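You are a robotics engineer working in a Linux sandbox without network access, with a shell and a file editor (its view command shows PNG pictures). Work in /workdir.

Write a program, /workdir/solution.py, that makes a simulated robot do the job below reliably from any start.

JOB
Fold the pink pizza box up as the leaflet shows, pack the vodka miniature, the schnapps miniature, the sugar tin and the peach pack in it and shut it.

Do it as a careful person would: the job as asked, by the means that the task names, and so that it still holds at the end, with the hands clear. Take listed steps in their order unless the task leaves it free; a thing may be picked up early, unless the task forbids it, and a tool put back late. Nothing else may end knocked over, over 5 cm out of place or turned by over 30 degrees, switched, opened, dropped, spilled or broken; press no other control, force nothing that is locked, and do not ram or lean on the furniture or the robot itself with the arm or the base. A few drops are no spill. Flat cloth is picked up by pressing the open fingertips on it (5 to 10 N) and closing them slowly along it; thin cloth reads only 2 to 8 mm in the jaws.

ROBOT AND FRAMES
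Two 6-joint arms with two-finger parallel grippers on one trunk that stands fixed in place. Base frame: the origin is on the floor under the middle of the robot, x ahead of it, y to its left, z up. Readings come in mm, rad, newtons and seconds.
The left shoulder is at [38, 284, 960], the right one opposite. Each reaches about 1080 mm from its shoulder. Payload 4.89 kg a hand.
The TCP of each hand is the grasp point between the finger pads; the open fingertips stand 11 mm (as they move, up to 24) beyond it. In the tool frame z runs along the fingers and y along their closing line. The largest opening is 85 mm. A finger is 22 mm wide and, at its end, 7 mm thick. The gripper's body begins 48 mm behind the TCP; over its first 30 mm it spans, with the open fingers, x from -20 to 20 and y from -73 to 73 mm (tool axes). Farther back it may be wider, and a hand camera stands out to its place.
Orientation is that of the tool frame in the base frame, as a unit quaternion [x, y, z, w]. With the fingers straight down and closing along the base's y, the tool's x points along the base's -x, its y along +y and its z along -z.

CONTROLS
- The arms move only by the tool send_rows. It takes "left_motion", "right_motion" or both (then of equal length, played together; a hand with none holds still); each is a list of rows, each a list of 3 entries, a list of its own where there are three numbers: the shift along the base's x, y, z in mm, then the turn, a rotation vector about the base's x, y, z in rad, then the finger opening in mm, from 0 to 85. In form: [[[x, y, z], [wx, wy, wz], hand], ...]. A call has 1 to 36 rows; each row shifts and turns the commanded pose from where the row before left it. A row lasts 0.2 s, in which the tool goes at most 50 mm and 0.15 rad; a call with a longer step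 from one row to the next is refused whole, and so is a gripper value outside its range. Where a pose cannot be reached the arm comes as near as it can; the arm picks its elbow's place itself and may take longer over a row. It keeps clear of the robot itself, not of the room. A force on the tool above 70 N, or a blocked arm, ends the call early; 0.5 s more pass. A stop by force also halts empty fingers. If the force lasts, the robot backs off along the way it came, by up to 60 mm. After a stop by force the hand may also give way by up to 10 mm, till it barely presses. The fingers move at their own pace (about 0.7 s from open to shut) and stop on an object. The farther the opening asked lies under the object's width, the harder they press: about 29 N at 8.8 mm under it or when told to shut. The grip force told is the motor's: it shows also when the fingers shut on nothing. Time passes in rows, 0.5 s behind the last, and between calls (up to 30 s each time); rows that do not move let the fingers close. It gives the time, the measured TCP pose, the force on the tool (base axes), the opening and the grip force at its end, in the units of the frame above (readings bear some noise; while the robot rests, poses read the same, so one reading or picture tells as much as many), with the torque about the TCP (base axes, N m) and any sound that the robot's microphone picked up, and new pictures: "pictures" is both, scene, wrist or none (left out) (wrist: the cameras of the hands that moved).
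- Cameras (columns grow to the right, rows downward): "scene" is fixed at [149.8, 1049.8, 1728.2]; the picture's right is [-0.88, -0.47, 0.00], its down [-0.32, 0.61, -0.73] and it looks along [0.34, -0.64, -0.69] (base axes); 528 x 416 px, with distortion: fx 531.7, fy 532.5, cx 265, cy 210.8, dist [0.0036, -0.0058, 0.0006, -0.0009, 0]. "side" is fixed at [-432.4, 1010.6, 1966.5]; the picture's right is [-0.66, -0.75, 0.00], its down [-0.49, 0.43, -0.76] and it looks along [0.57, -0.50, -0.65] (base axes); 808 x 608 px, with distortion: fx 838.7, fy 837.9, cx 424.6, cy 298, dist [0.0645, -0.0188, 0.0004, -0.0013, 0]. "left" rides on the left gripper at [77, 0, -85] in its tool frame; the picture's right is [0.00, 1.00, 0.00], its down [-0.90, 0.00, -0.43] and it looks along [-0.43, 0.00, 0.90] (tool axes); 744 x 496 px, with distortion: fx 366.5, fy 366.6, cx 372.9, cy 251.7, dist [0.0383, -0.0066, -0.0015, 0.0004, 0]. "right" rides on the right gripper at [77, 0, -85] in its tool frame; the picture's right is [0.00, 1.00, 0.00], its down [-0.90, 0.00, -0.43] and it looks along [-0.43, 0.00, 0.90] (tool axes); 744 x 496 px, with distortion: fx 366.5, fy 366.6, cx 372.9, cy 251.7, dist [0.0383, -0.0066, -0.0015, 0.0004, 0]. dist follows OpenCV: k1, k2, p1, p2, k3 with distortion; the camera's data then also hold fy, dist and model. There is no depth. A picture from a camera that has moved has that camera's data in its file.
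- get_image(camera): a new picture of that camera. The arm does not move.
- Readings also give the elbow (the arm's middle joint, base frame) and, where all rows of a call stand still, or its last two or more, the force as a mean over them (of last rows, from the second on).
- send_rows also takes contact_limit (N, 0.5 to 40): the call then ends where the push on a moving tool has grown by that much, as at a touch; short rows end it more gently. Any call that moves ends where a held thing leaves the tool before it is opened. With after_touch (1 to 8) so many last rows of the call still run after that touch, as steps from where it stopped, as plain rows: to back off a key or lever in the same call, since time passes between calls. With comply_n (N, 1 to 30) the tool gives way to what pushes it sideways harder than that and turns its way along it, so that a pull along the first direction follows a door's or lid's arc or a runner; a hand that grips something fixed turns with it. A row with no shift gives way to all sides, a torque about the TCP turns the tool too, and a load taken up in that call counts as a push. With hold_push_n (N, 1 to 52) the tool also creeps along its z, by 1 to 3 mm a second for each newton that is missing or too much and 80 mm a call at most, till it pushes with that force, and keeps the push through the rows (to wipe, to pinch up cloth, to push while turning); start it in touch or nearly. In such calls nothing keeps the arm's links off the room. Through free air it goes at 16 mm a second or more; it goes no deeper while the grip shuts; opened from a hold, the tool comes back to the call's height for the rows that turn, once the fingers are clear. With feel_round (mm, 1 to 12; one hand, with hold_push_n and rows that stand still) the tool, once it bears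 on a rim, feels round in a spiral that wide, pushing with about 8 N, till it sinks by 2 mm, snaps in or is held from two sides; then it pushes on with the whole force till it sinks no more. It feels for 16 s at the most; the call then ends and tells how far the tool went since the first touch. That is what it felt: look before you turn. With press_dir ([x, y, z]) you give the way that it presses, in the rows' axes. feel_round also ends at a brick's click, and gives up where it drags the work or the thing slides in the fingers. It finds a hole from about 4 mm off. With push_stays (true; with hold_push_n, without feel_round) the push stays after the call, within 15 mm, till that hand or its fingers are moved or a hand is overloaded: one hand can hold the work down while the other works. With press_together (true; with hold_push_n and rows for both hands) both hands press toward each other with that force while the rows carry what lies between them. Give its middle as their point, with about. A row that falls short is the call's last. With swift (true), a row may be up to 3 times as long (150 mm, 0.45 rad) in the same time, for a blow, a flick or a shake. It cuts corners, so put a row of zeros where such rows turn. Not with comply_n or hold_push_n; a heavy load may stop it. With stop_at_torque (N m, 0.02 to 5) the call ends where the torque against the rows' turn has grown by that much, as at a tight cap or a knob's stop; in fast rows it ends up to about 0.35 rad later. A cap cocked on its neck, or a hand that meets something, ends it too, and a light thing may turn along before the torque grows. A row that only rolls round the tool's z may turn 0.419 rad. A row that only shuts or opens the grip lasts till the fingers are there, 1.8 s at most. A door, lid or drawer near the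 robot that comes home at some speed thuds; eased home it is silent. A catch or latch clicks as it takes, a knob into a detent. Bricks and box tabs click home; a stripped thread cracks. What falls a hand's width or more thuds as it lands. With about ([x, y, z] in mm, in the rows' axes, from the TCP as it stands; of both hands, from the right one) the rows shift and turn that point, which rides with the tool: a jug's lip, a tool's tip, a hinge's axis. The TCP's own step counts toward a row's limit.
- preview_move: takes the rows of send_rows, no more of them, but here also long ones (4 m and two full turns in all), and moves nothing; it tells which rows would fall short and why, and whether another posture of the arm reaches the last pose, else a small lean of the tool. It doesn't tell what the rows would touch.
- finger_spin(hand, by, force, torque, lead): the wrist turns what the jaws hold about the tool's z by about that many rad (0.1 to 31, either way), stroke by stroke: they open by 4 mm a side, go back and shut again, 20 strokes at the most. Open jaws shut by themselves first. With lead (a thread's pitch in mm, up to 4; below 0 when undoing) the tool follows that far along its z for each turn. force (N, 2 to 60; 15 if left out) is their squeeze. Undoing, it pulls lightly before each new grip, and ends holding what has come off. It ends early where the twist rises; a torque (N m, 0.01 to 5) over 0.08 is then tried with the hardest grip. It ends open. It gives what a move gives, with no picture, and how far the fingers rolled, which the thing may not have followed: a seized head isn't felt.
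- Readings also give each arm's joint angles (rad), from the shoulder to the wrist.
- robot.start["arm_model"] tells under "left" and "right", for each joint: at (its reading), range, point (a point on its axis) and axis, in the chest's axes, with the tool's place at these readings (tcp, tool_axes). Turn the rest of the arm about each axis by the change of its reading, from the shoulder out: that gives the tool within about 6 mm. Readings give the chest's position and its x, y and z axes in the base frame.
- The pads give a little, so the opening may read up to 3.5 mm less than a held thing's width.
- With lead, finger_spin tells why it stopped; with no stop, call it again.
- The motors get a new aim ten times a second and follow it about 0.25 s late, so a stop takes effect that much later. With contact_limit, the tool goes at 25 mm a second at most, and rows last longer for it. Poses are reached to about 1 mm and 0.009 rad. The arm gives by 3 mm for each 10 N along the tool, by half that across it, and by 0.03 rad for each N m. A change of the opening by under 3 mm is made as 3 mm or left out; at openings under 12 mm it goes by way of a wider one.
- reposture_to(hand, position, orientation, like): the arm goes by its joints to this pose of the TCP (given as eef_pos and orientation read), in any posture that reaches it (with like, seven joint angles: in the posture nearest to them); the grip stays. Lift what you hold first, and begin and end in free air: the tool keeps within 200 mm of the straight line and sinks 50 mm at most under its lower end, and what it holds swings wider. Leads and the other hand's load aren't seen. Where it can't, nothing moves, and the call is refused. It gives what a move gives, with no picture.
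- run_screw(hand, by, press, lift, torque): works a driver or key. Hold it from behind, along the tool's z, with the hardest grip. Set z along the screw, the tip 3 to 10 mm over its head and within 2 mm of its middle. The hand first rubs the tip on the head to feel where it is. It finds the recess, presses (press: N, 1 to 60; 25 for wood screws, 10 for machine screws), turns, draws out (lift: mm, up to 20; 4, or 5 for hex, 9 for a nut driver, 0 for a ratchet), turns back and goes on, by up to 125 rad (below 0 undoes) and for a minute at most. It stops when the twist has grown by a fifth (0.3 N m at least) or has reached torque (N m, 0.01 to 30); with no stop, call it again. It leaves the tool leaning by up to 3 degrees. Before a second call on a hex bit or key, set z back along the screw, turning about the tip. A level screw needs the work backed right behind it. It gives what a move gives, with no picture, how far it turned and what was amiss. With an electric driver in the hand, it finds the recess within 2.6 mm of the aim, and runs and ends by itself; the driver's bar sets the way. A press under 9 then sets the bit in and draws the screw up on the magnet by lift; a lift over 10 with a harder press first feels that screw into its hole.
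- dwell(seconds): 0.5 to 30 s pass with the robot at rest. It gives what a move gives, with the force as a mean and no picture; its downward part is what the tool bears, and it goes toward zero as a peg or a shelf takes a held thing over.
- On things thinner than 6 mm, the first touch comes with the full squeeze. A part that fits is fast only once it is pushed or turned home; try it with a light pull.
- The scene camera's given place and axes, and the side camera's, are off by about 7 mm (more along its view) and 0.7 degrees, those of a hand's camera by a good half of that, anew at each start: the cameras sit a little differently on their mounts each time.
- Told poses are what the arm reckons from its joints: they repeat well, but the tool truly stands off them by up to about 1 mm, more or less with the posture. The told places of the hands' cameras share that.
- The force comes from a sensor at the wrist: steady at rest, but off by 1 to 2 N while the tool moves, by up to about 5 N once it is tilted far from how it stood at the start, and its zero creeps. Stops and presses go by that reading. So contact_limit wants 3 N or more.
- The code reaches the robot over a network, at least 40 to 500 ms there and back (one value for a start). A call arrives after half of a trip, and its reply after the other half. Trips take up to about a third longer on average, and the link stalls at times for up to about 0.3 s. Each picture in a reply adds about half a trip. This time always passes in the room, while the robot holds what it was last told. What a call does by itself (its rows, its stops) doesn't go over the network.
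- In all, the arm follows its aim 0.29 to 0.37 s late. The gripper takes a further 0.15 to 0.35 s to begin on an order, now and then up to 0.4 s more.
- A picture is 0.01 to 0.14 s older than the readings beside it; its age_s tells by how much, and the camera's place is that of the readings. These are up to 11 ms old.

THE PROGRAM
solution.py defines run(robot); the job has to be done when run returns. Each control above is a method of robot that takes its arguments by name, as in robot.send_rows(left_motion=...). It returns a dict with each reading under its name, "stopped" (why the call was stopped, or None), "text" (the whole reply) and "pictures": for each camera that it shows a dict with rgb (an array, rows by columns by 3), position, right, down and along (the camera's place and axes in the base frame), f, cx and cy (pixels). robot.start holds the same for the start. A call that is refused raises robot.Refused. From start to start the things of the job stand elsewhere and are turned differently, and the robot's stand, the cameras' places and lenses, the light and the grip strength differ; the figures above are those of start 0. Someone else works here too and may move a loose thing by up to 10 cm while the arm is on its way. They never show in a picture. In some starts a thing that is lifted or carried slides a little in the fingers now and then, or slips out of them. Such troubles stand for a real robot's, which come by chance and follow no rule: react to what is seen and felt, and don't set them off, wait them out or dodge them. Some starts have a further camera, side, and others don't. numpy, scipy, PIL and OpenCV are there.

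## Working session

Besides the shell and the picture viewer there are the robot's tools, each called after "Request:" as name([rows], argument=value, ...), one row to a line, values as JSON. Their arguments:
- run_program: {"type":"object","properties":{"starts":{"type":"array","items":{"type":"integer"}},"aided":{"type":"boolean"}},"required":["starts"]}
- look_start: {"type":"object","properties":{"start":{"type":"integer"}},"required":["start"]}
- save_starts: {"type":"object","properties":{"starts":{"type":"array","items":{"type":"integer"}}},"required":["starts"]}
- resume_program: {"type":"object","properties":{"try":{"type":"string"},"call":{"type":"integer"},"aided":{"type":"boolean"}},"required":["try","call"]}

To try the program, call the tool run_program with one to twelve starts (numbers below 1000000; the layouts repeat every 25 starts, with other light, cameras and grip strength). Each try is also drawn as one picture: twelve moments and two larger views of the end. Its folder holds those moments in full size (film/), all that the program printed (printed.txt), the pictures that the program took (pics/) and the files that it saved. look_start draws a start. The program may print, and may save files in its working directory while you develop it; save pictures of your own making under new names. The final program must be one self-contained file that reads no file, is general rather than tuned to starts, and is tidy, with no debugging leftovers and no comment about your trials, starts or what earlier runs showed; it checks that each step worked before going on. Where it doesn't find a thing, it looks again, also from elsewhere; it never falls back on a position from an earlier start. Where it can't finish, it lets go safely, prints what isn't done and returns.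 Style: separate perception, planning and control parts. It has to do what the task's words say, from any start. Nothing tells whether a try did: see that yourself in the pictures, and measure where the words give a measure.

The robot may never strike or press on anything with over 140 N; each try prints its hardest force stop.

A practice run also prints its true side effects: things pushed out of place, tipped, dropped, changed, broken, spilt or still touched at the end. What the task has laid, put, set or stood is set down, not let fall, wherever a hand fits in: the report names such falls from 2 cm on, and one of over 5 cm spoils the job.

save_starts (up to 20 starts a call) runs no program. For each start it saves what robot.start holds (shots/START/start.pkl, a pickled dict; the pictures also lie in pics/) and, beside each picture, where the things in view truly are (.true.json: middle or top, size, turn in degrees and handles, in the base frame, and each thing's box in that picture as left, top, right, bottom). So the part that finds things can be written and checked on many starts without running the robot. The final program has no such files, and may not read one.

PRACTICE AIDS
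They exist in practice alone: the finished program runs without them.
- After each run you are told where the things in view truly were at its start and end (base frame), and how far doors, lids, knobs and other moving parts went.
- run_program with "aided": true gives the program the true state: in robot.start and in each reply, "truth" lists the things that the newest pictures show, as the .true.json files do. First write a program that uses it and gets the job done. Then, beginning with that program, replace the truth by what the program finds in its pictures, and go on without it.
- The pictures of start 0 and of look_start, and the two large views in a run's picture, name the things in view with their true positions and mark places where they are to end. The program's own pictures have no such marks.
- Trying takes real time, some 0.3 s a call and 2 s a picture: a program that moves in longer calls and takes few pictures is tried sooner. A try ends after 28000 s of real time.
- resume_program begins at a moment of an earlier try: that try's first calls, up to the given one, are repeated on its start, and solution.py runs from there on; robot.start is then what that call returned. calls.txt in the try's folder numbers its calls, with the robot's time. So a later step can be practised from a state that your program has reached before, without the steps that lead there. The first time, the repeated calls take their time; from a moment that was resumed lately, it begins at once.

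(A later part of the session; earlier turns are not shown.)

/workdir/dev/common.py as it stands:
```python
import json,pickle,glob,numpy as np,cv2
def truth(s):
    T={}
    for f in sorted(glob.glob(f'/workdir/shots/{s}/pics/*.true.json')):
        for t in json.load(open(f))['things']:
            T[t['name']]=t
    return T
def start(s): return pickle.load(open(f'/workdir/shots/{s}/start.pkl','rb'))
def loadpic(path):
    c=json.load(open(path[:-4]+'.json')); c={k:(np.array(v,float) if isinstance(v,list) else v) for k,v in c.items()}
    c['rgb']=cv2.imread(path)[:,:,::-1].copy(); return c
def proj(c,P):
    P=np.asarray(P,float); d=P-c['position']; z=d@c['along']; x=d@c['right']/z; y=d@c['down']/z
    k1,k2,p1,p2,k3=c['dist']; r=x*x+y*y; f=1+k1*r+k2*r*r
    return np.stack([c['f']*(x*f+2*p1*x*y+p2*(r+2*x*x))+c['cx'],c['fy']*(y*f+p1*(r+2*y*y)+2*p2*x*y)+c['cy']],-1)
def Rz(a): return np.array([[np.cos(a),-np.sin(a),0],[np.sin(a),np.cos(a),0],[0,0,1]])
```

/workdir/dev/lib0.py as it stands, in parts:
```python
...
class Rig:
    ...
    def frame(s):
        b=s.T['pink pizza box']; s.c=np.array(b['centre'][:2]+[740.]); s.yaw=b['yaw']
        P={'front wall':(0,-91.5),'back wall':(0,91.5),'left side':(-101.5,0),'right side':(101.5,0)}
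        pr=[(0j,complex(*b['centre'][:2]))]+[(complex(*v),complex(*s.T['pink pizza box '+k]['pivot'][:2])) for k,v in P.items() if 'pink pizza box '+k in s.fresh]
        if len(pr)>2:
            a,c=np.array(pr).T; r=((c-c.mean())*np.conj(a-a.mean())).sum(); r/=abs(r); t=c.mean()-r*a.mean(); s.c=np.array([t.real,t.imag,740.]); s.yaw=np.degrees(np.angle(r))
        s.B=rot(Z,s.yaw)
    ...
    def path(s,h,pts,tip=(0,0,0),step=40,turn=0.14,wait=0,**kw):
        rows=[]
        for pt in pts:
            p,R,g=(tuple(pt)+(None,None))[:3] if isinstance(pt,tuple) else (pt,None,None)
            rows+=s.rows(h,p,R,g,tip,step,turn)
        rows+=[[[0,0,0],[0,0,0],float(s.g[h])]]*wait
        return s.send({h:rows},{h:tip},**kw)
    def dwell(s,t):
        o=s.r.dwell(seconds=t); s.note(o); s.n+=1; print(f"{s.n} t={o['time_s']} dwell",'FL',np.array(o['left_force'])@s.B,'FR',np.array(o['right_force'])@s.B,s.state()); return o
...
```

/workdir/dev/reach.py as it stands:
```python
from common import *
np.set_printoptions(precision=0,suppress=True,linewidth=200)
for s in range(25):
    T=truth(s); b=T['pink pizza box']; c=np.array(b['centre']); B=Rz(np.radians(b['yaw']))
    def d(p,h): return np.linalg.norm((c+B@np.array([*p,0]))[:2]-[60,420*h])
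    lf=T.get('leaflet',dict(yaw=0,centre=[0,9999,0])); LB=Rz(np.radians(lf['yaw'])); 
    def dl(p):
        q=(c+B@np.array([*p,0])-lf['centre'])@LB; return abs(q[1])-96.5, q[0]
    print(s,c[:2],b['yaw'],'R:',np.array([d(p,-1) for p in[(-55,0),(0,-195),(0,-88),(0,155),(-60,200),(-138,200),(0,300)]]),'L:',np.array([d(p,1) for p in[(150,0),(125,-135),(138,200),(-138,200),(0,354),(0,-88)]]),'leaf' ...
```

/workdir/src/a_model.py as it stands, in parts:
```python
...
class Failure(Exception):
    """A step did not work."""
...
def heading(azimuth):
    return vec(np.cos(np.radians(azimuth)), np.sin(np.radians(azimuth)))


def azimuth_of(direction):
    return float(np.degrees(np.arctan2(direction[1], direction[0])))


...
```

View /workdir/dev/m.png

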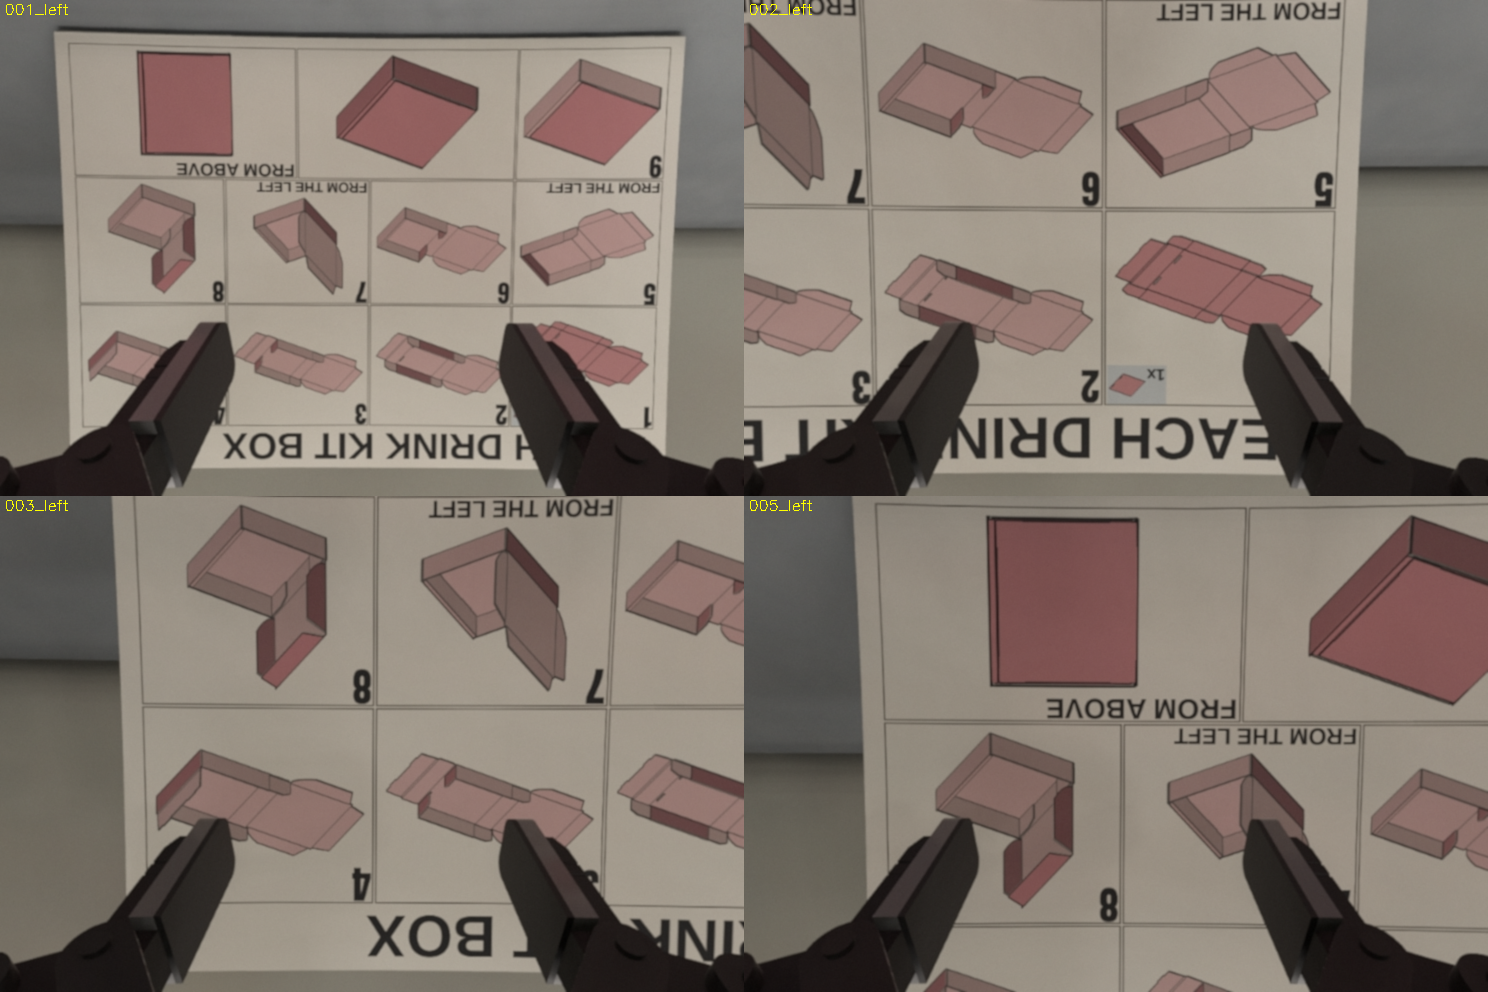

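```bash
cd /workdir/dev && python3 reach.py | cut -c1-150; cat ../runs/*/printed.txt | grep -h TEXT | sed 's/[0-9]\+/N/g' | sort | uniq -c | sort -rn | cut -c1-330 | head -20
```

```text
0 [626. 184.] 46.0 R: [773. 848. 831. 844. 797. 722. 885.] L: [682. 787. 518. 381. 312. 696.] leaf [  47.  108.   86.  -35.  153. -224.  178. -310.]
1 [648. 249.] 32.0 R: [ 838.  855.  870.  947.  915.  848. 1018.] L: [721. 796. 603. 373. 421. 681.] leaf [9701.  852. 9574.  775. 9411.  659. 9334.  
2 [730. 126.] 23.0 R: [812. 831. 844. 920. 887. 821. 991.] L: [842. 916. 721. 493. 533. 798.] leaf [9855.  924. 9718.  868. 9538.  779. 9456.  744.]
3 [616. 260.] 14.0 R: [ 835.  778.  829.  979.  970.  920. 1085.] L: [712. 756. 645. 374. 505. 627.] leaf [ 129.  298.   87.  156.   43.  -39.   18. -
4 [688. 213.] 34.0 R: [838. 875. 879. 934. 896. 826. 995.] L: [762. 845. 632. 419. 439. 733.] leaf [  54.  236.   63.   88.   89. -110.   95. -200.]
5 [694. 212.] 42.0 R: [840. 906. 895. 916. 869. 795. 958.] L: [753. 848. 604. 426. 401. 745.] leaf [9701.  903. 9590.  805. 9450.  663. 9383.  603.]
6 [567. 277.] 52.0 R: [807. 877. 863. 881. 834. 759. 922.] L: [600. 702. 443. 294. 240. 609.] leaf [  53.  137.  102.   -3.  182. -187.  212. -271.]
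7 [685. 221.] 49.0 R: [840. 927. 905. 900. 847. 770. 928.] L: [728. 832. 566. 420. 359. 738.] leaf [9667.  894. 9568.  783. 9446.  625. 9387.  557.]
8 [633. 249.] 34.0 R: [ 828.  850.  862.  934.  901.  833. 1003.] L: [703. 782. 580. 356. 395. 668.] leaf [9693.  838. 9570.  757. 9411.  636. 9336.  
9 [624. 286.] 17.0 R: [ 859.  810.  857.  999.  987.  935. 1101.] L: [713. 758. 645. 374. 504. 629.] leaf [ 121.  199.   81.   57.   41. -140.   18. -
10 [694.  90.] 58.0 R: [762. 897. 847. 777. 712. 634. 769.] L: [742. 867. 548. 519. 363. 803.] leaf [9765.  898. 9685.  773. 9589.  598. 9542.  521.]
11 [732. 119.] 15.0 R: [ 811.  803.  830.  935.  911.  850. 1020.] L: [858. 919. 757. 508. 582. 795.] leaf [9888.  913. 9745.  877. 9555.  814. 9468. 
12 [634. 282.] 14.0 R: [ 863.  805.  857. 1007.  998.  947. 1112.] L: [727. 766. 666. 392. 530. 636.] leaf [9728.  813. 9584.  780. 9393.  720. 9306. 
13 [748. 147.] 43.0 R: [837. 924. 901. 896. 843. 766. 923.] L: [816. 917. 653. 502. 447. 821.] leaf [  26.  121.   55.  -24.  109. -217.  127. -305.]
14 [767. 103.] 49.0 R: [826. 941. 903. 859. 799. 721. 866.] L: [831. 944. 652. 548. 448. 859.] leaf [9785.  976. 9686.  865. 9564.  707. 9505.  639.]
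15 [659. 201.] 47.0 R: [808. 888. 869. 874. 824. 748. 909.] L: [710. 813. 547. 403. 341. 720.] leaf [9694.  868. 9592.  761. 9464.  607. 9403.  541.]
16 [696. 216.] 46.0 R: [844. 924. 905. 910. 859. 783. 943.] L: [746. 846. 589. 429. 384. 748.] leaf [   2.  179.   38.   36.  101. -154.  125. -241.]
17 [681. 159.] 50.0 R: [794. 894. 864. 844. 789. 711. 865.] L: [732. 843. 557. 448. 351. 758.] leaf [9725.  890. 9629.  777. 9509.  616. 9451.  548.]
18 [774. 200.] 18.0 R: [ 895.  888.  915. 1016.  990.  928. 1098.] L: [874. 928. 784. 526. 616. 801.] leaf [9798.  960. 9656.  917. 9470.  843. 9384. 
19 [671. 263.] 36.0 R: [ 863.  896.  902.  961.  924.  854. 1023.] L: [736. 815. 611. 389. 423. 701.] leaf [9672.  878. 9551.  792. 9397.  665. 9324. 
20 [789. 142.] 45.0 R: [866. 965. 936. 914. 857. 779. 931.] L: [853. 956. 686. 543. 479. 861.] leaf [9760.  998. 9654.  895. 9521.  745. 9458.  682.]
21 [706. 195.] 52.0 R: [838. 940. 909. 883. 825. 748. 898.] L: [746. 855. 573. 455. 367. 768.] leaf [   5.  127.   54.  -13.  134. -197.  165. -281.]
22 [743. 137.] 57.0 R: [829. 959. 912. 847. 782. 705. 840.] L: [781. 900. 593. 527. 397. 826.] leaf [9722.  948. 9640.  825. 9541.  650. 9492.  575.]
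23 [748. 101.] 51.0 R: [810. 929. 888. 839. 778. 700. 843.] L: [808. 924. 625. 537. 424. 844.] leaf [9780.  956. 9685.  842. 9568.  679. 9512.  609.]
24 [563. 278.] 41.0 R: [807. 838. 845. 908. 873. 804. 974.] L: [618. 705. 486. 280. 298. 598.] leaf [  74.  134.   93.  -13.  133. -209.  145. -298.]
      6    TEXT ['stopped in row N (right hand): the force on the tool changed']
      4    TEXT ['stops so far: N, the hardest at N N', 'stopped in row N (left hand): the force on the tool passed its limit at N N (the readings are from after the stop); the commanded pose is now the measured one']
      4    TEXT ['stopped in row N (left hand): the force on the tool changed ']
      4    TEXT ["stopped in row N (left hand): the force on the tool changed by as much as was asked; the commanded pose now lies on the row's line, as far along as the tool got"]
      3    TEXT ['stopped in row N (left hand): the held thing left the tool; the commanded pose is now the measured one']
      2    TEXT ['stopped in row N (right hand): the held thing left the tool; the commanded pose is now the measured one']
      2    TEXT ['left hand out of reach, approached as far as the arm can: row N (row N: joint N at its end (N is at the shoulder); short by N.N mm and N.N rad)']
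      1    TEXT ['stops so far: N, the hardest at N N']
      1    TEXT ['stops so far: N, the hardest at N N', 'stopped in row N (left hand): the held thing left the tool; the commanded pose is now the measured one']
      1    TEXT ['heard: click, click']
      1    TEXT ["stopped in row N (right hand): the force on the tool changed by as much as was asked; the commanded pose now lies on the row's line, as far along as the tool got"]
```

```bash
cd /workdir && sed 's/FL \[[^]]*\]//; s/LBE=[^ ]* RBE=[^ ]*//; s/box \[[^]]*\]//' runs/018_start0/printed.txt | cut -c1-170 | sed -n 1,24p; echo; sed 's/LBE=[^ ]* RBE=[^ ]*//; s/box \[[^]]*\]//' runs/024_start0/printed.txt | cut -c1-170; sed 's/box \[[^]]*\]//' runs/017_start0/printed.txt | cut -c1-170 | head -20
```

```text
2 t=112.7 square L [113.3 -70.   39.9] e[ 0.3  0.  -0.1] g0.0  FR [-1.9  0.2 40. ]  -0 t0 LS=91.4 RS=92.0 LFE=-29.5 RFE=83.0 
3 t=114.0 squared L [124.2 -69.6  99.8] e[ 0.1  0.3 -0.1] g0.0  FR [-2.4  0.2 40.1]  -0 t0 LS=91.4 RS=90.5 LFE=-29.5 RFE=83.0 
4 t=115.3 up R [-57.6   0.4  88.1] e[-1.1 -0.4 -0.3] g0.0  FR [ 0.1  0.7 -0.4]  -0 t0 LS=91.4 RS=90.4 LFE=-29.5 RFE=83.0 
8 t=123.2 hold L [-0.8 44.3  7. ] e[0. 0. 0.] g0.0  FR [ 0.1  0.2 -0.4]  -0 t0 LS=91.4 RS=90.4 LFE=-29.5 RFE=83.0 
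9 t=124.7 hold L [-0.7 44.4  7. ] e[0. 0. 0.] g0.0  FR [ 0.1  0.4 -0.4]  -0 t0 LS=91.4 RS=90.4 LFE=-29.5 RFE=83.0 
12 t=130.8 ear R [ -62.9 -108.    28.9] e[-0.3 -0.  -0.1] g0.0  FR [-0.4 -0.8 -0.3]  -0 t0 LS=91.9 RS=90.4 LFE=83.1 RFE=83.0 
13 t=132.7 ear R [-61.7 -66.1  28.9] e[ 0.3 -0.4 -0.1] g0.0  FR [ 0.5 -0.4  0.4]  -0 t0 LS=88.4 RS=90.4 LFE=140.2 RFE=83.0 
14 t=141.3 dwell  FR [ 0.6 -0.4  0.3]  -0 t0 LS=87.9 RS=90.4 LFE=140.3 RFE=83.0 
15 t=143.4 released R [ -76.2 -125.   105.8] e[-0.7 -0.2 -0.3] g0.0  FR [ 0.1  0.1 -0.3]  -0 t0 LS=85.3 RS=90.4 LFE=83.0 RFE=83.0 
17 t=146.4 square R [-112.5  -69.9   39.6] e[-0.5  0.1 -0.4] g0.0  FR [-1.5 -0.3  0.1]  -0 t0 LS=92.0 RS=90.4 LFE=83.0 RFE=83.0 
18 t=147.7 squared R [-122.9  -70.7  100.2] e[-0.2 -0.5  0.2] g0.0  FR [-0.4  0.1 -0.3]  -0 t0 LS=91.8 RS=90.4 LFE=83.0 RFE=83.0 
21 t=151.8 ! R [  -0.3 -199.9    1.3] e[0. 0. 0.] g85.2  FR [ 0.6 -0.1  1. ]  -0 t0 LS=91.8 RS=90.4 LFE=83.0 RFE=83.0 
22 t=153.6 ! R [  -0.4 -194.9    1.5] e[0. 0. 0.] g85.2  FR [-1.6 -1.1  1.2]  -0 t0 LS=91.8 RS=90.4 LFE=83.0 RFE=83.0 
23 t=156.8 first R [  -0.3 -181.8   39.1] e[0. 0. 0.] g85.5  FR [ -2.5 -11.2   2.3]  -0 t0 LS=91.2 RS=90.4 LFE=83.0 RFE=83.0  FW=8.1 WT=14.9 IW=14.2
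24 t=158.7 down R [   1.1 -199.4    6.8] e[ 0.3  0.2 -0.6] g85.2  FR [-0.1  0.1  0.1]  -0 t0 LS=91.1 RS=90.4 LFE=83.0 RFE=83.0  IW=0.6
25 t=160.4 ramp R [   0.9 -200.7    6.8] e[0.7 0.2 0.1] g85.2  FR [ 0.   2.3 -2.4]  -0 t0 LS=91.1 RS=90.4 LFE=83.0 RFE=83.0  IW=0.6
26 t=162.0 under R [   0.5 -183.2    7.3] e[ 0.5 -0.4  0.7] g85.2  FR [0.8 0.2 0.6]  -0 t0 LS=91.1 RS=90.4 LFE=83.0 RFE=83.0 
27 t=163.9 raise R [  -0.4 -142.7   62.8] e[-0.4  0.3 -0.2] g85.2  FR [ 0.2  2.3 -2.4]  -0 t0 LS=91.0 RS=90.4 LFE=83.0 RFE=83.0 
28 t=165.8 raise R [  -0.1 -124.5   84.1] e[-0.1  0.1 -0. ] g85.2  FR [ 0.2  1.8 -1.7]  -0 t0 LS=91.0 RS=90.4 LFE=83.0 RFE=83.0 
29 t=167.6 raise R [ -0.5 -95.9  93.8] e[-0.5  0.1 -0. ] g85.2  FR [ 0.1  0.7 -0.7]  -0 t0 LS=91.0 RS=90.4 LFE=83.0 RFE=83.0 
30 t=170.5 raise R [  -0.8 -100.1  111. ] e[-0.8 -0.   0.3] g20.4  FR [ 0.1  0.2 -0.6]  -0 t0 LS=91.0 RS=90.4 LFE=83.0 RFE=83.0 
31 t=172.1 raise R [ -0.2 -84.7 114.2] e[-0.2  0.4 -0.1] g20.4  FR [-0.1 -0.2 -0.5]  -0 t0 LS=91.0 RS=90.4 LFE=83.0 RFE=83.0 
32 t=174.0 roll R [ -0.7 -66.5 109.8] e[-0.7 -0.3 -0.3] g20.4  FR [-0.1 -0.1 -0.2]  -0 t0 LS=91.0 RS=90.4 LFE=83.0 RFE=83.0 
33 t=175.8 roll R [ -0.4 -50.7  96.7] e[-0.4 -0.2  0.1] g20.4  FR [-0.3 -0.1 -0.1]  -0 t0 LS=91.0 RS=90.4 LFE=83.0 RFE=83.0 

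2 t=360.7 ! R [-142.3  229.3    1.4] e[0. 0. 0.] g85.2/0.1 FL [-4.4 -1.3 40.7] FR [-0.1 -0.2  0.1]  0 t0  RW=96.8
3 t=362.4 ! R [-141.4  231.     1. ] e[0. 0. 0.] g85.5/0.0 FL [-4.5 -1.6 40.9] FR [0.6 0.3 1.5]  0 t0  RW=96.8
4 t=365.5 first R [-132.   230.5   15.3] e[0. 0. 0.] g85.5/0.2 FL [ 1.1  0.7 38.2] FR [-16.    0.   -0.1]  0 t0  LW=20.9 RW=96.8
5 t=367.0 down R [-144.   229.4    2.5] e[ 0.1 -0.  -0.4] g85.2/0.1 FL [ 0.4  0.7 39.5] FR [-0.4 -0.1  0.2]  0 t0  LW=4.4 RW=96.8
6 t=369.1 ! R [-135.4  229.8    1. ] e[0. 0. 0.] g85.2/0.0 FL [ 0.4  0.7 39.4] FR [-3.   0.3 -0.1]  0 t0  LW=4.4 RW=96.8
7 t=372.1 second R [-123.9  229.8   27.4] e[-1.6 -0.2 -0.8] g85.2/0.5 FL [ 0.7  1.  39.2] FR [-6.  -0.4 -2. ]  0 t0  LW=45.4 RW=96.8
8 t=374.8 raise R [-88.9 229.8  57.3] e[-0.3 -0.2  0.4] g24.3/2.2 FL [ 0.7  0.7 39.3] FR [-3.8 -0.4  1.1]  0 t0  LW=84.5 RW=96.8
9 t=377.5 over R [-55.6 229.6  39.4] e[ 0.2 -0.4  3. ] g24.0/0.9 FL [ 0.4  0.7 39.1] FR [-2.2 -0.9  4.1]  0 t0  LW=158.1 RW=96.8
10 t=381.6 dwell FL [ 0.6  0.8 39. ] FR [-1.8 -1.1  3.7]  0 t0  LW=158.5 RW=96.7
11 t=385.6 dwell FL [ 0.5  0.9 39.3] FR [-1.6 -0.7  3.9]  0 t0  LW=158.6 RW=96.7
12 t=389.0 released R [-96.1 229.5 135.5] e[ 0.3 -0.4 -0.1] g24.0/0.0 FL [ 0.3  0.7 39.5] FR [-0.3 -0.1 -0.4]  0 t0  LW=94.3 RW=96.7
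13 t=390.3 up L [ 48.2 230.9  97.8] e[-0.4 -0.3  0. ] g0.0/23.3 FL [-0.3 -1.  -0.5] FR [-0.6  0.1 -0.2]  0 t0  LW=94.3 RW=96.7
17 t=397.7 hold R [  0.6 173.8   6.8] e[0. 0. 0.] g0.0/19.1 FL [ 0.6 -0.1 -0.3] FR [-14.9   2.   40.4]  0 t0  LW=94.3 RW=96.7
18 t=399.2 hold R [  0.5 173.9   6.8] e[0. 0. 0.] g0.0/19.0 FL [ 0.6 -0.1 -0.9] FR [-2.1  2.8 38.9]  0 t0  LW=94.3 RW=96.7
20 t=403.1 ! L [ -0.6 359.4   0.7] e[0. 0. 0.] g85.2/0.3 FL [-0.2 -0.4  0.6] FR [-2.5  2.6 39.9]  0 t0  LW=94.3 RW=96.7
21 t=404.5 ! L [  0.  358.9   0.3] e[0. 0. 0.] g85.2/0.7 FL [-0.1 -1.2  2.6] FR [-2.8  2.7 40.6]  0 t0  LW=94.3 RW=96.7
22 t=407.6 first L [ -0.  349.4  16.4] e[0. 0. 0.] g85.5/1.3 FL [ 3.2 15.1  1.4] FR [-2.5  0.8 40.3]  0 t0  LW=94.3 RW=96.7 FL=23.2
23 t=409.3 down L [  0.1 362.9   0.7] e[ 0.1 -0.2  0.2] g85.2/1.0 FL [ 0.3 -0.6  3.5] FR [-2.3  1.4 40.1]  0 t0  LW=94.3 RW=96.7 FL=5.7
24 t=411.5 ! L [  0.2 353.    0.2] e[0. 0. 0.] g85.2/1.2 FL [-1.6  1.6  2.3] FR [-2.2  1.2 40.4]  0 t0  LW=94.3 RW=96.7 FL=5.7
25 t=414.4 second L [  0.1 341.2  26.6] e[ 0.1  1.1 -0.5] g85.2/0.9 FL [ 0.8  4.9 -0.4] FR [-2.9  1.2 40.5]  0 t0  LW=94.2 RW=96.7 FL=46.4
26 t=417.1 raise L [ -0.4 307.3  55.3] e[-0.4  0.6 -0.3] g24.0/1.6 FL [ 0.3  1.6 -1.1] FR [-2.7  1.1 40.5]  0 t0  LW=94.2 RW=96.7 FL=83.8
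27 t=419.8 over L [  0.1 274.5  36.5] e[ 0.1 -0.2  1. ] g24.0/0.6 FL [0.6 1.6 3.6] FR [-2.4  1.1 40.5]  0 t0  LW=94.2 RW=96.7 FL=161.8
28 t=423.9 dwell FL [0.5 1.5 3.2] FR [-2.5  0.9 40.4]  0 t0  LW=94.2 RW=96.7 FL=162.2
29 t=427.9 dwell FL [0.6 1.2 3. ] FR [-2.4  1.1 40.4]  0 t0  LW=94.2 RW=96.7 FL=162.3
30 t=430.6 released L [ -0.  314.8 135. ] e[-0.   0.1  0. ] g23.7/0.0 FL [-0.4 -1.   0. ] FR [-2.2  0.6 40.1]  0 t0  LW=94.2 RW=96.7 FL=96.6
3 t=6.1 hold L [70.4 -0.   4.5] e[0. 0. 0.] g0.0 FL [-6.7  5.7 39.9] FR [-0.1  0.   0.1]  -1 t0 
4 t=7.6 hold L [70.4 -0.   4.6] e[0. 0. 0.] g0.0 FL [-1.3  1.1 40.5] FR [-0.1  0.1 -0.1]  -1 t0 
7 t=15.2 ! R [-154.7   -0.4    1.4] e[0. 0. 0.] g85.2 FL [-1.3  1.2 40.7] FR [ 0.1 -0.2  1.8]  -1 t0 
8 t=17.1 ! R [-149.6   -0.5    1.2] e[0. 0. 0.] g85.2 FL [-1.   0.7 40.1] FR [-2.3 -0.2  1.6]  -1 t0 
9 t=20.1 first R [-144.7    0.1   18.2] e[0. 0. 0.] g85.5 FL [ 1.6  0.6 39.1] FR [-13.4  -1.2  -0.7]  -1 t0 LS=20.4
10 t=21.6 down R [-151.2   -0.1    2.8] e[ 0.1 -0.  -0.3] g85.2 FL [ 1.3  0.6 40.1] FR [-0.1  0.1  0.3]  -1 t0 LS=4.0
11 t=23.0 ! R [-147.9   -0.1    2.3] e[0. 0. 0.] g85.2 FL [ 1.3  0.3 39.7] FR [-2.1  0.3  0. ]  -1 t0 LS=4.2
12 t=25.9 second R [-134.9   -0.1   33.1] e[-2.4 -0.1 -1. ] g85.5 FL [ 1.8  0.6 39.7] FR [-7.1 -0.5 -0.4]  -1 t0 LS=44.5
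13 t=29.3 raise R [-94.5  -0.1  65. ] e[-0.7 -0.1 -0.1] g24.3 FL [ 2.   0.4 39.6] FR [-3.5  0.5  0.5]  -1 t0 LS=84.7
14 t=32.0 over R [-55.7  -0.3  48.2] e[-1.9 -0.3  6.4] g25.5 FL [ 2.6  0.2 39. ] FR [-11.7   0.2  14.6]  -1 t0 LS=147.2 LFE=-27.9 LBE=-27.8
15 t=36.0 dwell FL [ 2.7  0.1 39.2] FR [-6.  -0.   8.5]  -1 t0 LS=152.8 LFE=-51.7 LBE=-51.6
16 t=40.1 dwell FL [ 2.4  0.1 39.3] FR [-5.2  0.3  7.6]  -1 t0 LS=153.4 LFE=-54.4 LBE=-54.4
17 t=44.2 dwell FL [ 2.2  0.1 39.2] FR [-5.   0.3  7.3]  -1 t0 LS=153.6 LFE=-55.4 LBE=-55.3
18 t=46.7 released R [-100.6   -0.6  135.3] e[ 0.3 -0.4 -0.4] g23.7 FL [ 2.4  0.3 39.2] FR [-0.5 -0.2  0.2]  -1 t0 LS=91.5 LFE=-29.6 LBE=-29.6
19 t=48.0 up L [67.8  1.8 91.7] e[-0.4 -0.1  0. ] g0.0 FL [ 0.1 -0.4 -0.5] FR [ 0.2  0.1 -0.1]  -1 t0 LS=91.5 LFE=-29.6 LBE=-29.6
23 t=56.6 hold R [-54.5  -0.3   7.9] e[0. 0. 0.] g0.0 FL [-0.  -0.4  0.3] FR [-9.3  1.7 40.3]  -0 t0 LS=91.5 LFE=-29.6 LBE=-29.6
24 t=58.1 hold R [-54.6  -0.3   7.9] e[0. 0. 0.] g0.0 FL [-0.2 -0.2  0.6] FR [-1.4  0.1 40.2]  -0 t0 LS=91.5 LFE=-29.6 LBE=-29.6
27 t=63.2 ! L [155.7   0.1   0.8] e[0. 0. 0.] g85.2 FL [ 0.2 -0.5  1.7] FR [-1.3  0.  40.1]  -0 t0 LS=91.5 LFE=-29.6 LBE=-29.6
28 t=64.9 ! L [150.1  -0.    0.7] e[0. 0. 0.] g85.2 FL [-0.4  0.3  2.4] FR [-1.2 -0.1 40.3]  -0 t0 LS=91.5 LFE=-29.6 LBE=-29.6
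29 t=68.0 first L [145.    0.3  20.4] e[0. 0. 0.] g85.5 FL [13.7  0.4  0.8] FR [-3.3  0.1 40.2]  -0 t0 LS=91.5 RS=23.7 LFE=-29.6 LBE=-29.6
```

```bash
cd /workdir && df -h . | tail -1; ls runs/032_start0 runs/032_start0/pics | head -30; cat runs/032_start0/pics/*right.json | tail -c 500; echo; python3 - <<'E'
import sys; sys.path.insert(0,'dev')
from common import *
print(start(0)['text'][:1500]); print({k:v for k,v in start(0)['pictures']['left'].items() if k!='rgb'})
E
cat > src/c_plan.py <<'E'


# ======================================================================================
# Planning
# ======================================================================================

SHOULDERS = {'left': vec(60, 420, 960), 'right': vec(60, -420, 960)}
FINGERS_DOWN = np.diag([1.0, -1.0, -1.0])
WIDE = 85.0             # the largest opening
CLEAR = 110.0           # height of the fingertips on the way from one place to another


def tool_rotation(spin, roll, pitch):
    return Rotation.from_euler('ZXY', [spin, -roll, pitch], degrees=True).as_matrix() @ FINGERS_DOWN


def tool_angles(rotation):
    """The inverse of tool_rotation."""
    spin, roll, pitch = Rotation.from_matrix(rotation @ FINGERS_DOWN).as_euler('ZXY', degrees=True)
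    return wrist_spin(spin), -roll, pitch


def wrist_spin(spin):
    """The spin within the one turn that the wrist can make."""
    return (spin - 10) % 360 + 10


@dataclass(frozen=True)
class Aim:
    """A pose of a hand.

    point is the middle between the fingertips or, if finger is given, the inner edge of
    the fingertip that lies toward that azimuth.  spin is the azimuth of the camera's side.
    The wrist leans toward the camera by pitch and along the closing line by roll.
    """
    point: np.ndarray
    spin: float
    opening: float = 0.0
    finger: float = None
    roll: float = 0.0
    pitch: float = 0.0

    def leaning(self, angle, toward):
        pitch, roll, _ = heading(toward - self.spin) * angle
        return replace(self, roll=self.roll + roll, pitch=self.pitch + pitch)

    def at(self, point):
        return replace(self, point=point)

    def shifted(self, shift):
        return self.at(self.point + shift)

    def at_height(self, height):
        return self.at(vec(*self.point[:2], height))

    def placed(self, box):
        """An aim of the box frame in the base frame."""
        return replace(self, point=box.place(self.point), spin=wrist_spin(self.spin + box.yaw),
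                       finger=None if self.finger is None else self.finger + box.yaw)

    def angles(self):
        return np.array([self.spin, self.roll, self.pitch])

    def rotation(self):
        return tool_rotation(*self.angles())

    def tip(self):
        """Where point lies in the tool frame; the fingers swing forward as they close."""
        side = 0 if self.finger is None else np.sign(np.sin(np.radians(self.spin - self.finger)))
        return vec(0, side * self.opening / 2, np.sqrt(57.15 ** 2 - (self.opening / 2 - 5.5) ** 2) - 33)

    def tcp(self):
        return self.point - self.rotation() @ self.tip()


def within_reach(hand, aim):
    """Whether upper arm and forearm span the way from the shoulder to the wrist's first joint."""
    along_tool = aim.rotation()[:, 2]
    wrist = aim.tcp() - 242 * along_tool - SHOULDERS[hand]
    skew = np.degrees(np.arcsin(min(1, 134 / np.hypot(*wrist[:2]))))
    shoulder_axis = heading(azimuth_of(wrist) + (skew if hand == 'left' else -skew) + 90)
    link = np.cross(along_tool, shoulder_axis)
    return np.linalg.norm(np.cross(wrist - 100 * link / np.linalg.norm(link), shoulder_axis)) <= 800


def reachable(hand, aim):
    """The aim, leaning toward the shoulder as far as its reach needs.

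    An aim for one finger only leans about the closing line, which keeps the pad in its
    plane, and rises by as much as the fingertip's corner sinks.
    """
    toward = azimuth_of(SHOULDERS[hand] - aim.point)
    if aim.finger is not None:
        toward = aim.spin + 180 * round((toward - aim.spin) / 180)
    for angle in np.arange(0, 45, 0.5):
        leaning = aim.leaning(angle, toward)
        if within_reach(hand, leaning):
            return leaning.shifted(UP * 11 * np.sin(np.radians(angle)) * (aim.finger is not None))
    raise Failure(f'the {hand} hand does not reach {aim.point.round()}')


Pose = namedtuple('Pose', 'tcp angles opening')


def spread(start, aims, step):
    """One pose for each row on the way through the aims, the fingertips going straight."""
    poses = [start]
    for aim in aims:
        tcp, angles, _ = poses[-1]
        point = tcp + tool_rotation(*angles) @ aim.tip()
        shift, turn = aim.point - point, aim.angles() - angles
        count = int(max(np.linalg.norm(shift) / step, np.linalg.norm(turn) / 7)) + 1
        for share in np.arange(1, count + 1) / count:
            between = angles + share * turn
            poses.append(Pose(point + share * shift - tool_rotation(*between) @ aim.tip(), between, aim.opening))
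    return poses[1:]


def parking(hand, table):
    place = vec(380, 620) if hand == 'left' else vec(450, -260)
    return Aim(place + UP * (table + 200), 180 if hand == 'left' else 220, WIDE)


SURVEY = {
    'left': [Aim(vec(20, -60, 150), 90, WIDE), Aim(vec(0, 200, 240), 90, WIDE), Aim(vec(-30, 230, 120), 180, WIDE),
             Aim(vec(0, 200, 130), 270, WIDE), Aim(vec(0, 30, 250), 200, WIDE)],
    'right': [Aim(vec(-60, -120, 130), 90, WIDE), Aim(vec(-60, 20, 240), 110, WIDE), Aim(vec(-70, -60, 120), 180, WIDE),
              Aim(vec(-60, -110, 220), 270, WIDE), Aim(vec(-90, 90, 120), 270, WIDE)],
}


@dataclass(frozen=True)
class Crease:
    """A crease that lies on the table, with a panel of the given length beyond it, and the hand's spin there."""
    point: np.ndarray
    outward: float
    length: float
    spin: float

    def aim(self, angle, inset, opening=WIDE, tilt=3.5):
        """The fingertip under the panel, inset from its free edge, when it is folded by angle."""
        cos, sin, _ = heading(angle)
        radius, half = self.length - inset, CARD / 2
        point = self.point + heading(self.outward) * (radius * cos + half * sin) + UP * (half + radius * sin - half * cos)
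        return Aim(point, self.spin, opening, self.outward).leaning(tilt, self.outward)

    def arc(self, count, angles, insets, openings=WIDE):
        """count aims; angles, insets and openings are each one value or a pair of first and last."""
        values = (np.linspace(*np.broadcast_to(value, 2), count) for value in (angles, insets, openings))
        return [self.aim(*each) for each in zip(*values)]


FINGER_CORNERS = np.array([(x * a, y * b, z) for x, y, z in ((11, 7, 0), (10, 14, -8), (10, 14, -22))
                           for a in (-1, 1) for b in (-1, 1)])


def touching(aim, direction):
    """The aim, moved so that the shut fingers end at its point in the given direction."""
    return aim.shifted(-direction * np.max(FINGER_CORNERS @ aim.rotation().T @ direction))


def ear_sweep(side, end, spin, angles):
    """Shut fingers at the outer face of the ear in the corner with the signs side (x) and end (y)."""
    aims = []
    for angle in angles:
        cos, sin, _ = heading(angle)
        inward = vec(-side * cos, -end * sin)
        point = vec(side * (103 - 42 * sin), end * (88.2 + 42 * cos), np.interp(angle, [30, 85], [23, 29]))
        aims.append(touching(Aim(point - inward * CARD / 2, spin, pitch=7), inward))
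    return aims


def lid_point(swing, along, inside, x=0.0):
    """A point along the lid from its hinge and inside of it, when the lid has swung up from the table."""
    wall = heading(np.interp(swing, [0, 36, 112], [0, 20, 90]))
    y, z, _ = vec(91.5, CARD / 2) + 49.1 * wall + along * heading(swing) + inside * heading(swing + 90)
    return vec(x, y, z)
E
cat > src/d_control.py <<'E'


# ======================================================================================
# Control
# ======================================================================================

def row_between(a, b):
    turn = Rotation.from_matrix(tool_rotation(*b.angles) @ tool_rotation(*a.angles).T).as_rotvec()
    return [(b.tcp - a.tcp).tolist(), turn.tolist(), float(b.opening)]


class Arms:
    """The two hands, moved through aims in the base frame."""

    def __init__(self, robot):
        self.robot = robot
        self.reading = robot.start
        self.clicks = 0
        self.commanded = {hand: self.measured(hand, WIDE) for hand in HANDS}

    def measured(self, hand, opening):
        rotation = Rotation.from_quat(self.reading[f'{hand}_orientation']).as_matrix()
        return Pose(np.array(self.reading[f'{hand}_eef_pos'], float), np.array(tool_angles(rotation)), opening)

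    def force(self, hand):
        return np.array(self.reading[f'{hand}_force'], float)

    def width(self, hand):
        return self.reading[f'{hand}_grip_width']

    def present(self, hand, finger=None):
        """The aim that the hand was last given."""
        tcp, (spin, roll, pitch), opening = self.commanded[hand]
        aim = Aim(tcp, spin, opening, finger, roll, pitch)
        return aim.shifted(aim.rotation() @ aim.tip())

    def resync(self, hand):
        self.commanded[hand] = self.measured(hand, self.commanded[hand].opening)

    def note(self, reply):
        self.reading = reply
        self.clicks += sum(line.count('click') for line in reply['text'].splitlines() if line.startswith('heard'))

    def move(self, hand, aims, step=40.0, rest=0, **options):
        """Go through the aims by step mm a row, then rest for some rows.  Tells whether a touch ended it."""
        poses = spread(self.commanded[hand], aims, step)
        poses += (poses[-1:] or [self.commanded[hand]]) * rest
        while poses:
            batch = poses[:36]
            rows = [row_between(a, b) for a, b in zip([self.commanded[hand]] + batch, batch)]
            self.note(self.robot.send_rows(**{f'{hand}_motion': rows}, **options))
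            text, done = self.reading['text'], len(batch)
            self.commanded[hand] = batch[-1]
            if self.reading['stopped'] or 'out of reach' in text:
                self.resync(hand)
                if 'as much as was asked' in text:
                    return True
                if 'held thing left' not in text:
                    raise Failure(f"the {hand} arm fell short: {self.reading['stopped'] or 'out of reach'}")
                done = max(1, int(re.search(r'stopped in row (\d+)', text)[1]))
            poses = poses[done:]
        return False

    def travel(self, hand, aims, step=40.0):
        """A move that ends in free air, where the measured pose is the commanded one."""
        self.move(hand, aims, step, rest=2)
        self.resync(hand)

    def press(self, hand, aims, direction, force, rest=0, **options):
        """A move during which the hand keeps pushing along direction."""
        self.move(hand, aims, rest=rest, hold_push_n=force, press_dir=direction.tolist(), **options)
        pose = self.commanded[hand]
        stiffness = 2.0 if abs(direction[2]) > 0.5 else 3.3
        crept = self.measured(hand, pose.opening).tcp - self.force(hand) / stiffness - pose.tcp
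        self.commanded[hand] = pose._replace(tcp=pose.tcp + direction * (crept @ direction))

    def grip(self, hand, opening, rest=2):
        """Move the fingers alone."""
        self.commanded[hand] = self.commanded[hand]._replace(opening=opening)
        self.move(hand, [], rest=rest)

    def wait(self, seconds):
        self.note(self.robot.dwell(seconds=seconds))

    def picture(self, camera):
        return self.robot.get_image(camera=camera)['pictures'][camera]
E
```

```text
/dev/vda        252G  1.7G   80G   3% /
runs/032_start0:
calls.txt
film
film.png
pics
printed.txt
solution.py

runs/032_start0/pics:
247_left.json
247_left.png
251_left.json
251_left.png
266_right.json
266_right.png
267_left.json
267_left.png
{"position": [698.2, -41.3, 858.0], "right": [-0.7245, -0.6542, -0.2173], "down": [-0.5639, 0.381, 0.7327], "along": [-0.3965, 0.6534, -0.6449], "f": 366.5, "cx": 372.9, "cy": 251.7, "fy": 366.6, "dist": [0.0383, -0.0066, -0.0015, 0.0004, 0], "model": "radial", "age_s": 0.035}
time_s: 0.0
left_eef_pos: [674.1, 183.8, 1016.0]
left_orientation: [0.0, 1.0, 0.0, 0.0]
left_force: [0.0, 0.0, 0.0]
left_ft_torque: [0.0, 0.0, 0.0]
left_grip_width: 85.2
left_finger_force: 0.2
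left_joint angles: [0.162, 0.396, 0.0, 1.417, 1.813, 1.571, 0.162]
left_elbow: [221.0, 387.1, 1351.8]
right_eef_pos: [546.6, -235.3, 1047.3]
right_orientation: [0.001, 1.0, 0.0, 0.0]
right_force: [0.0, 0.0, 0.0]
right_ft_torque: [0.0, 0.0, 0.0]
right_grip_width: 85.2
right_finger_force: 0.0
right_joint angles: [0.101, 0.054, 0.0, 1.761, 1.815, 1.571, 0.103]
right_elbow: [82.0, -411.0, 1384.0]
chest position: [0.1, -0.0, 960.0]
chest axes: [[1.0, 0.0, 0.0], [0.0, 1.0, 0.0], [0.0, 0.0, 1.0]]
{'position': array([ 597. ,  184.2, 1101. ]), 'right': array([-1.7e-03,  1.0e+00,  6.0e-04]), 'down': array([0.9027, 0.0013, 0.4302]), 'along': array([ 0.4302,  0.0013, -0.9027]), 'f': 366.5, 'cx': 372.9, 'cy': 251.7, 'fy': 366.6, 'dist': array([ 0.0383, -0.0066, -0.0015,  0.0004,  0.    ]), 'model': 'radial', 'age_s': 0.037}
```

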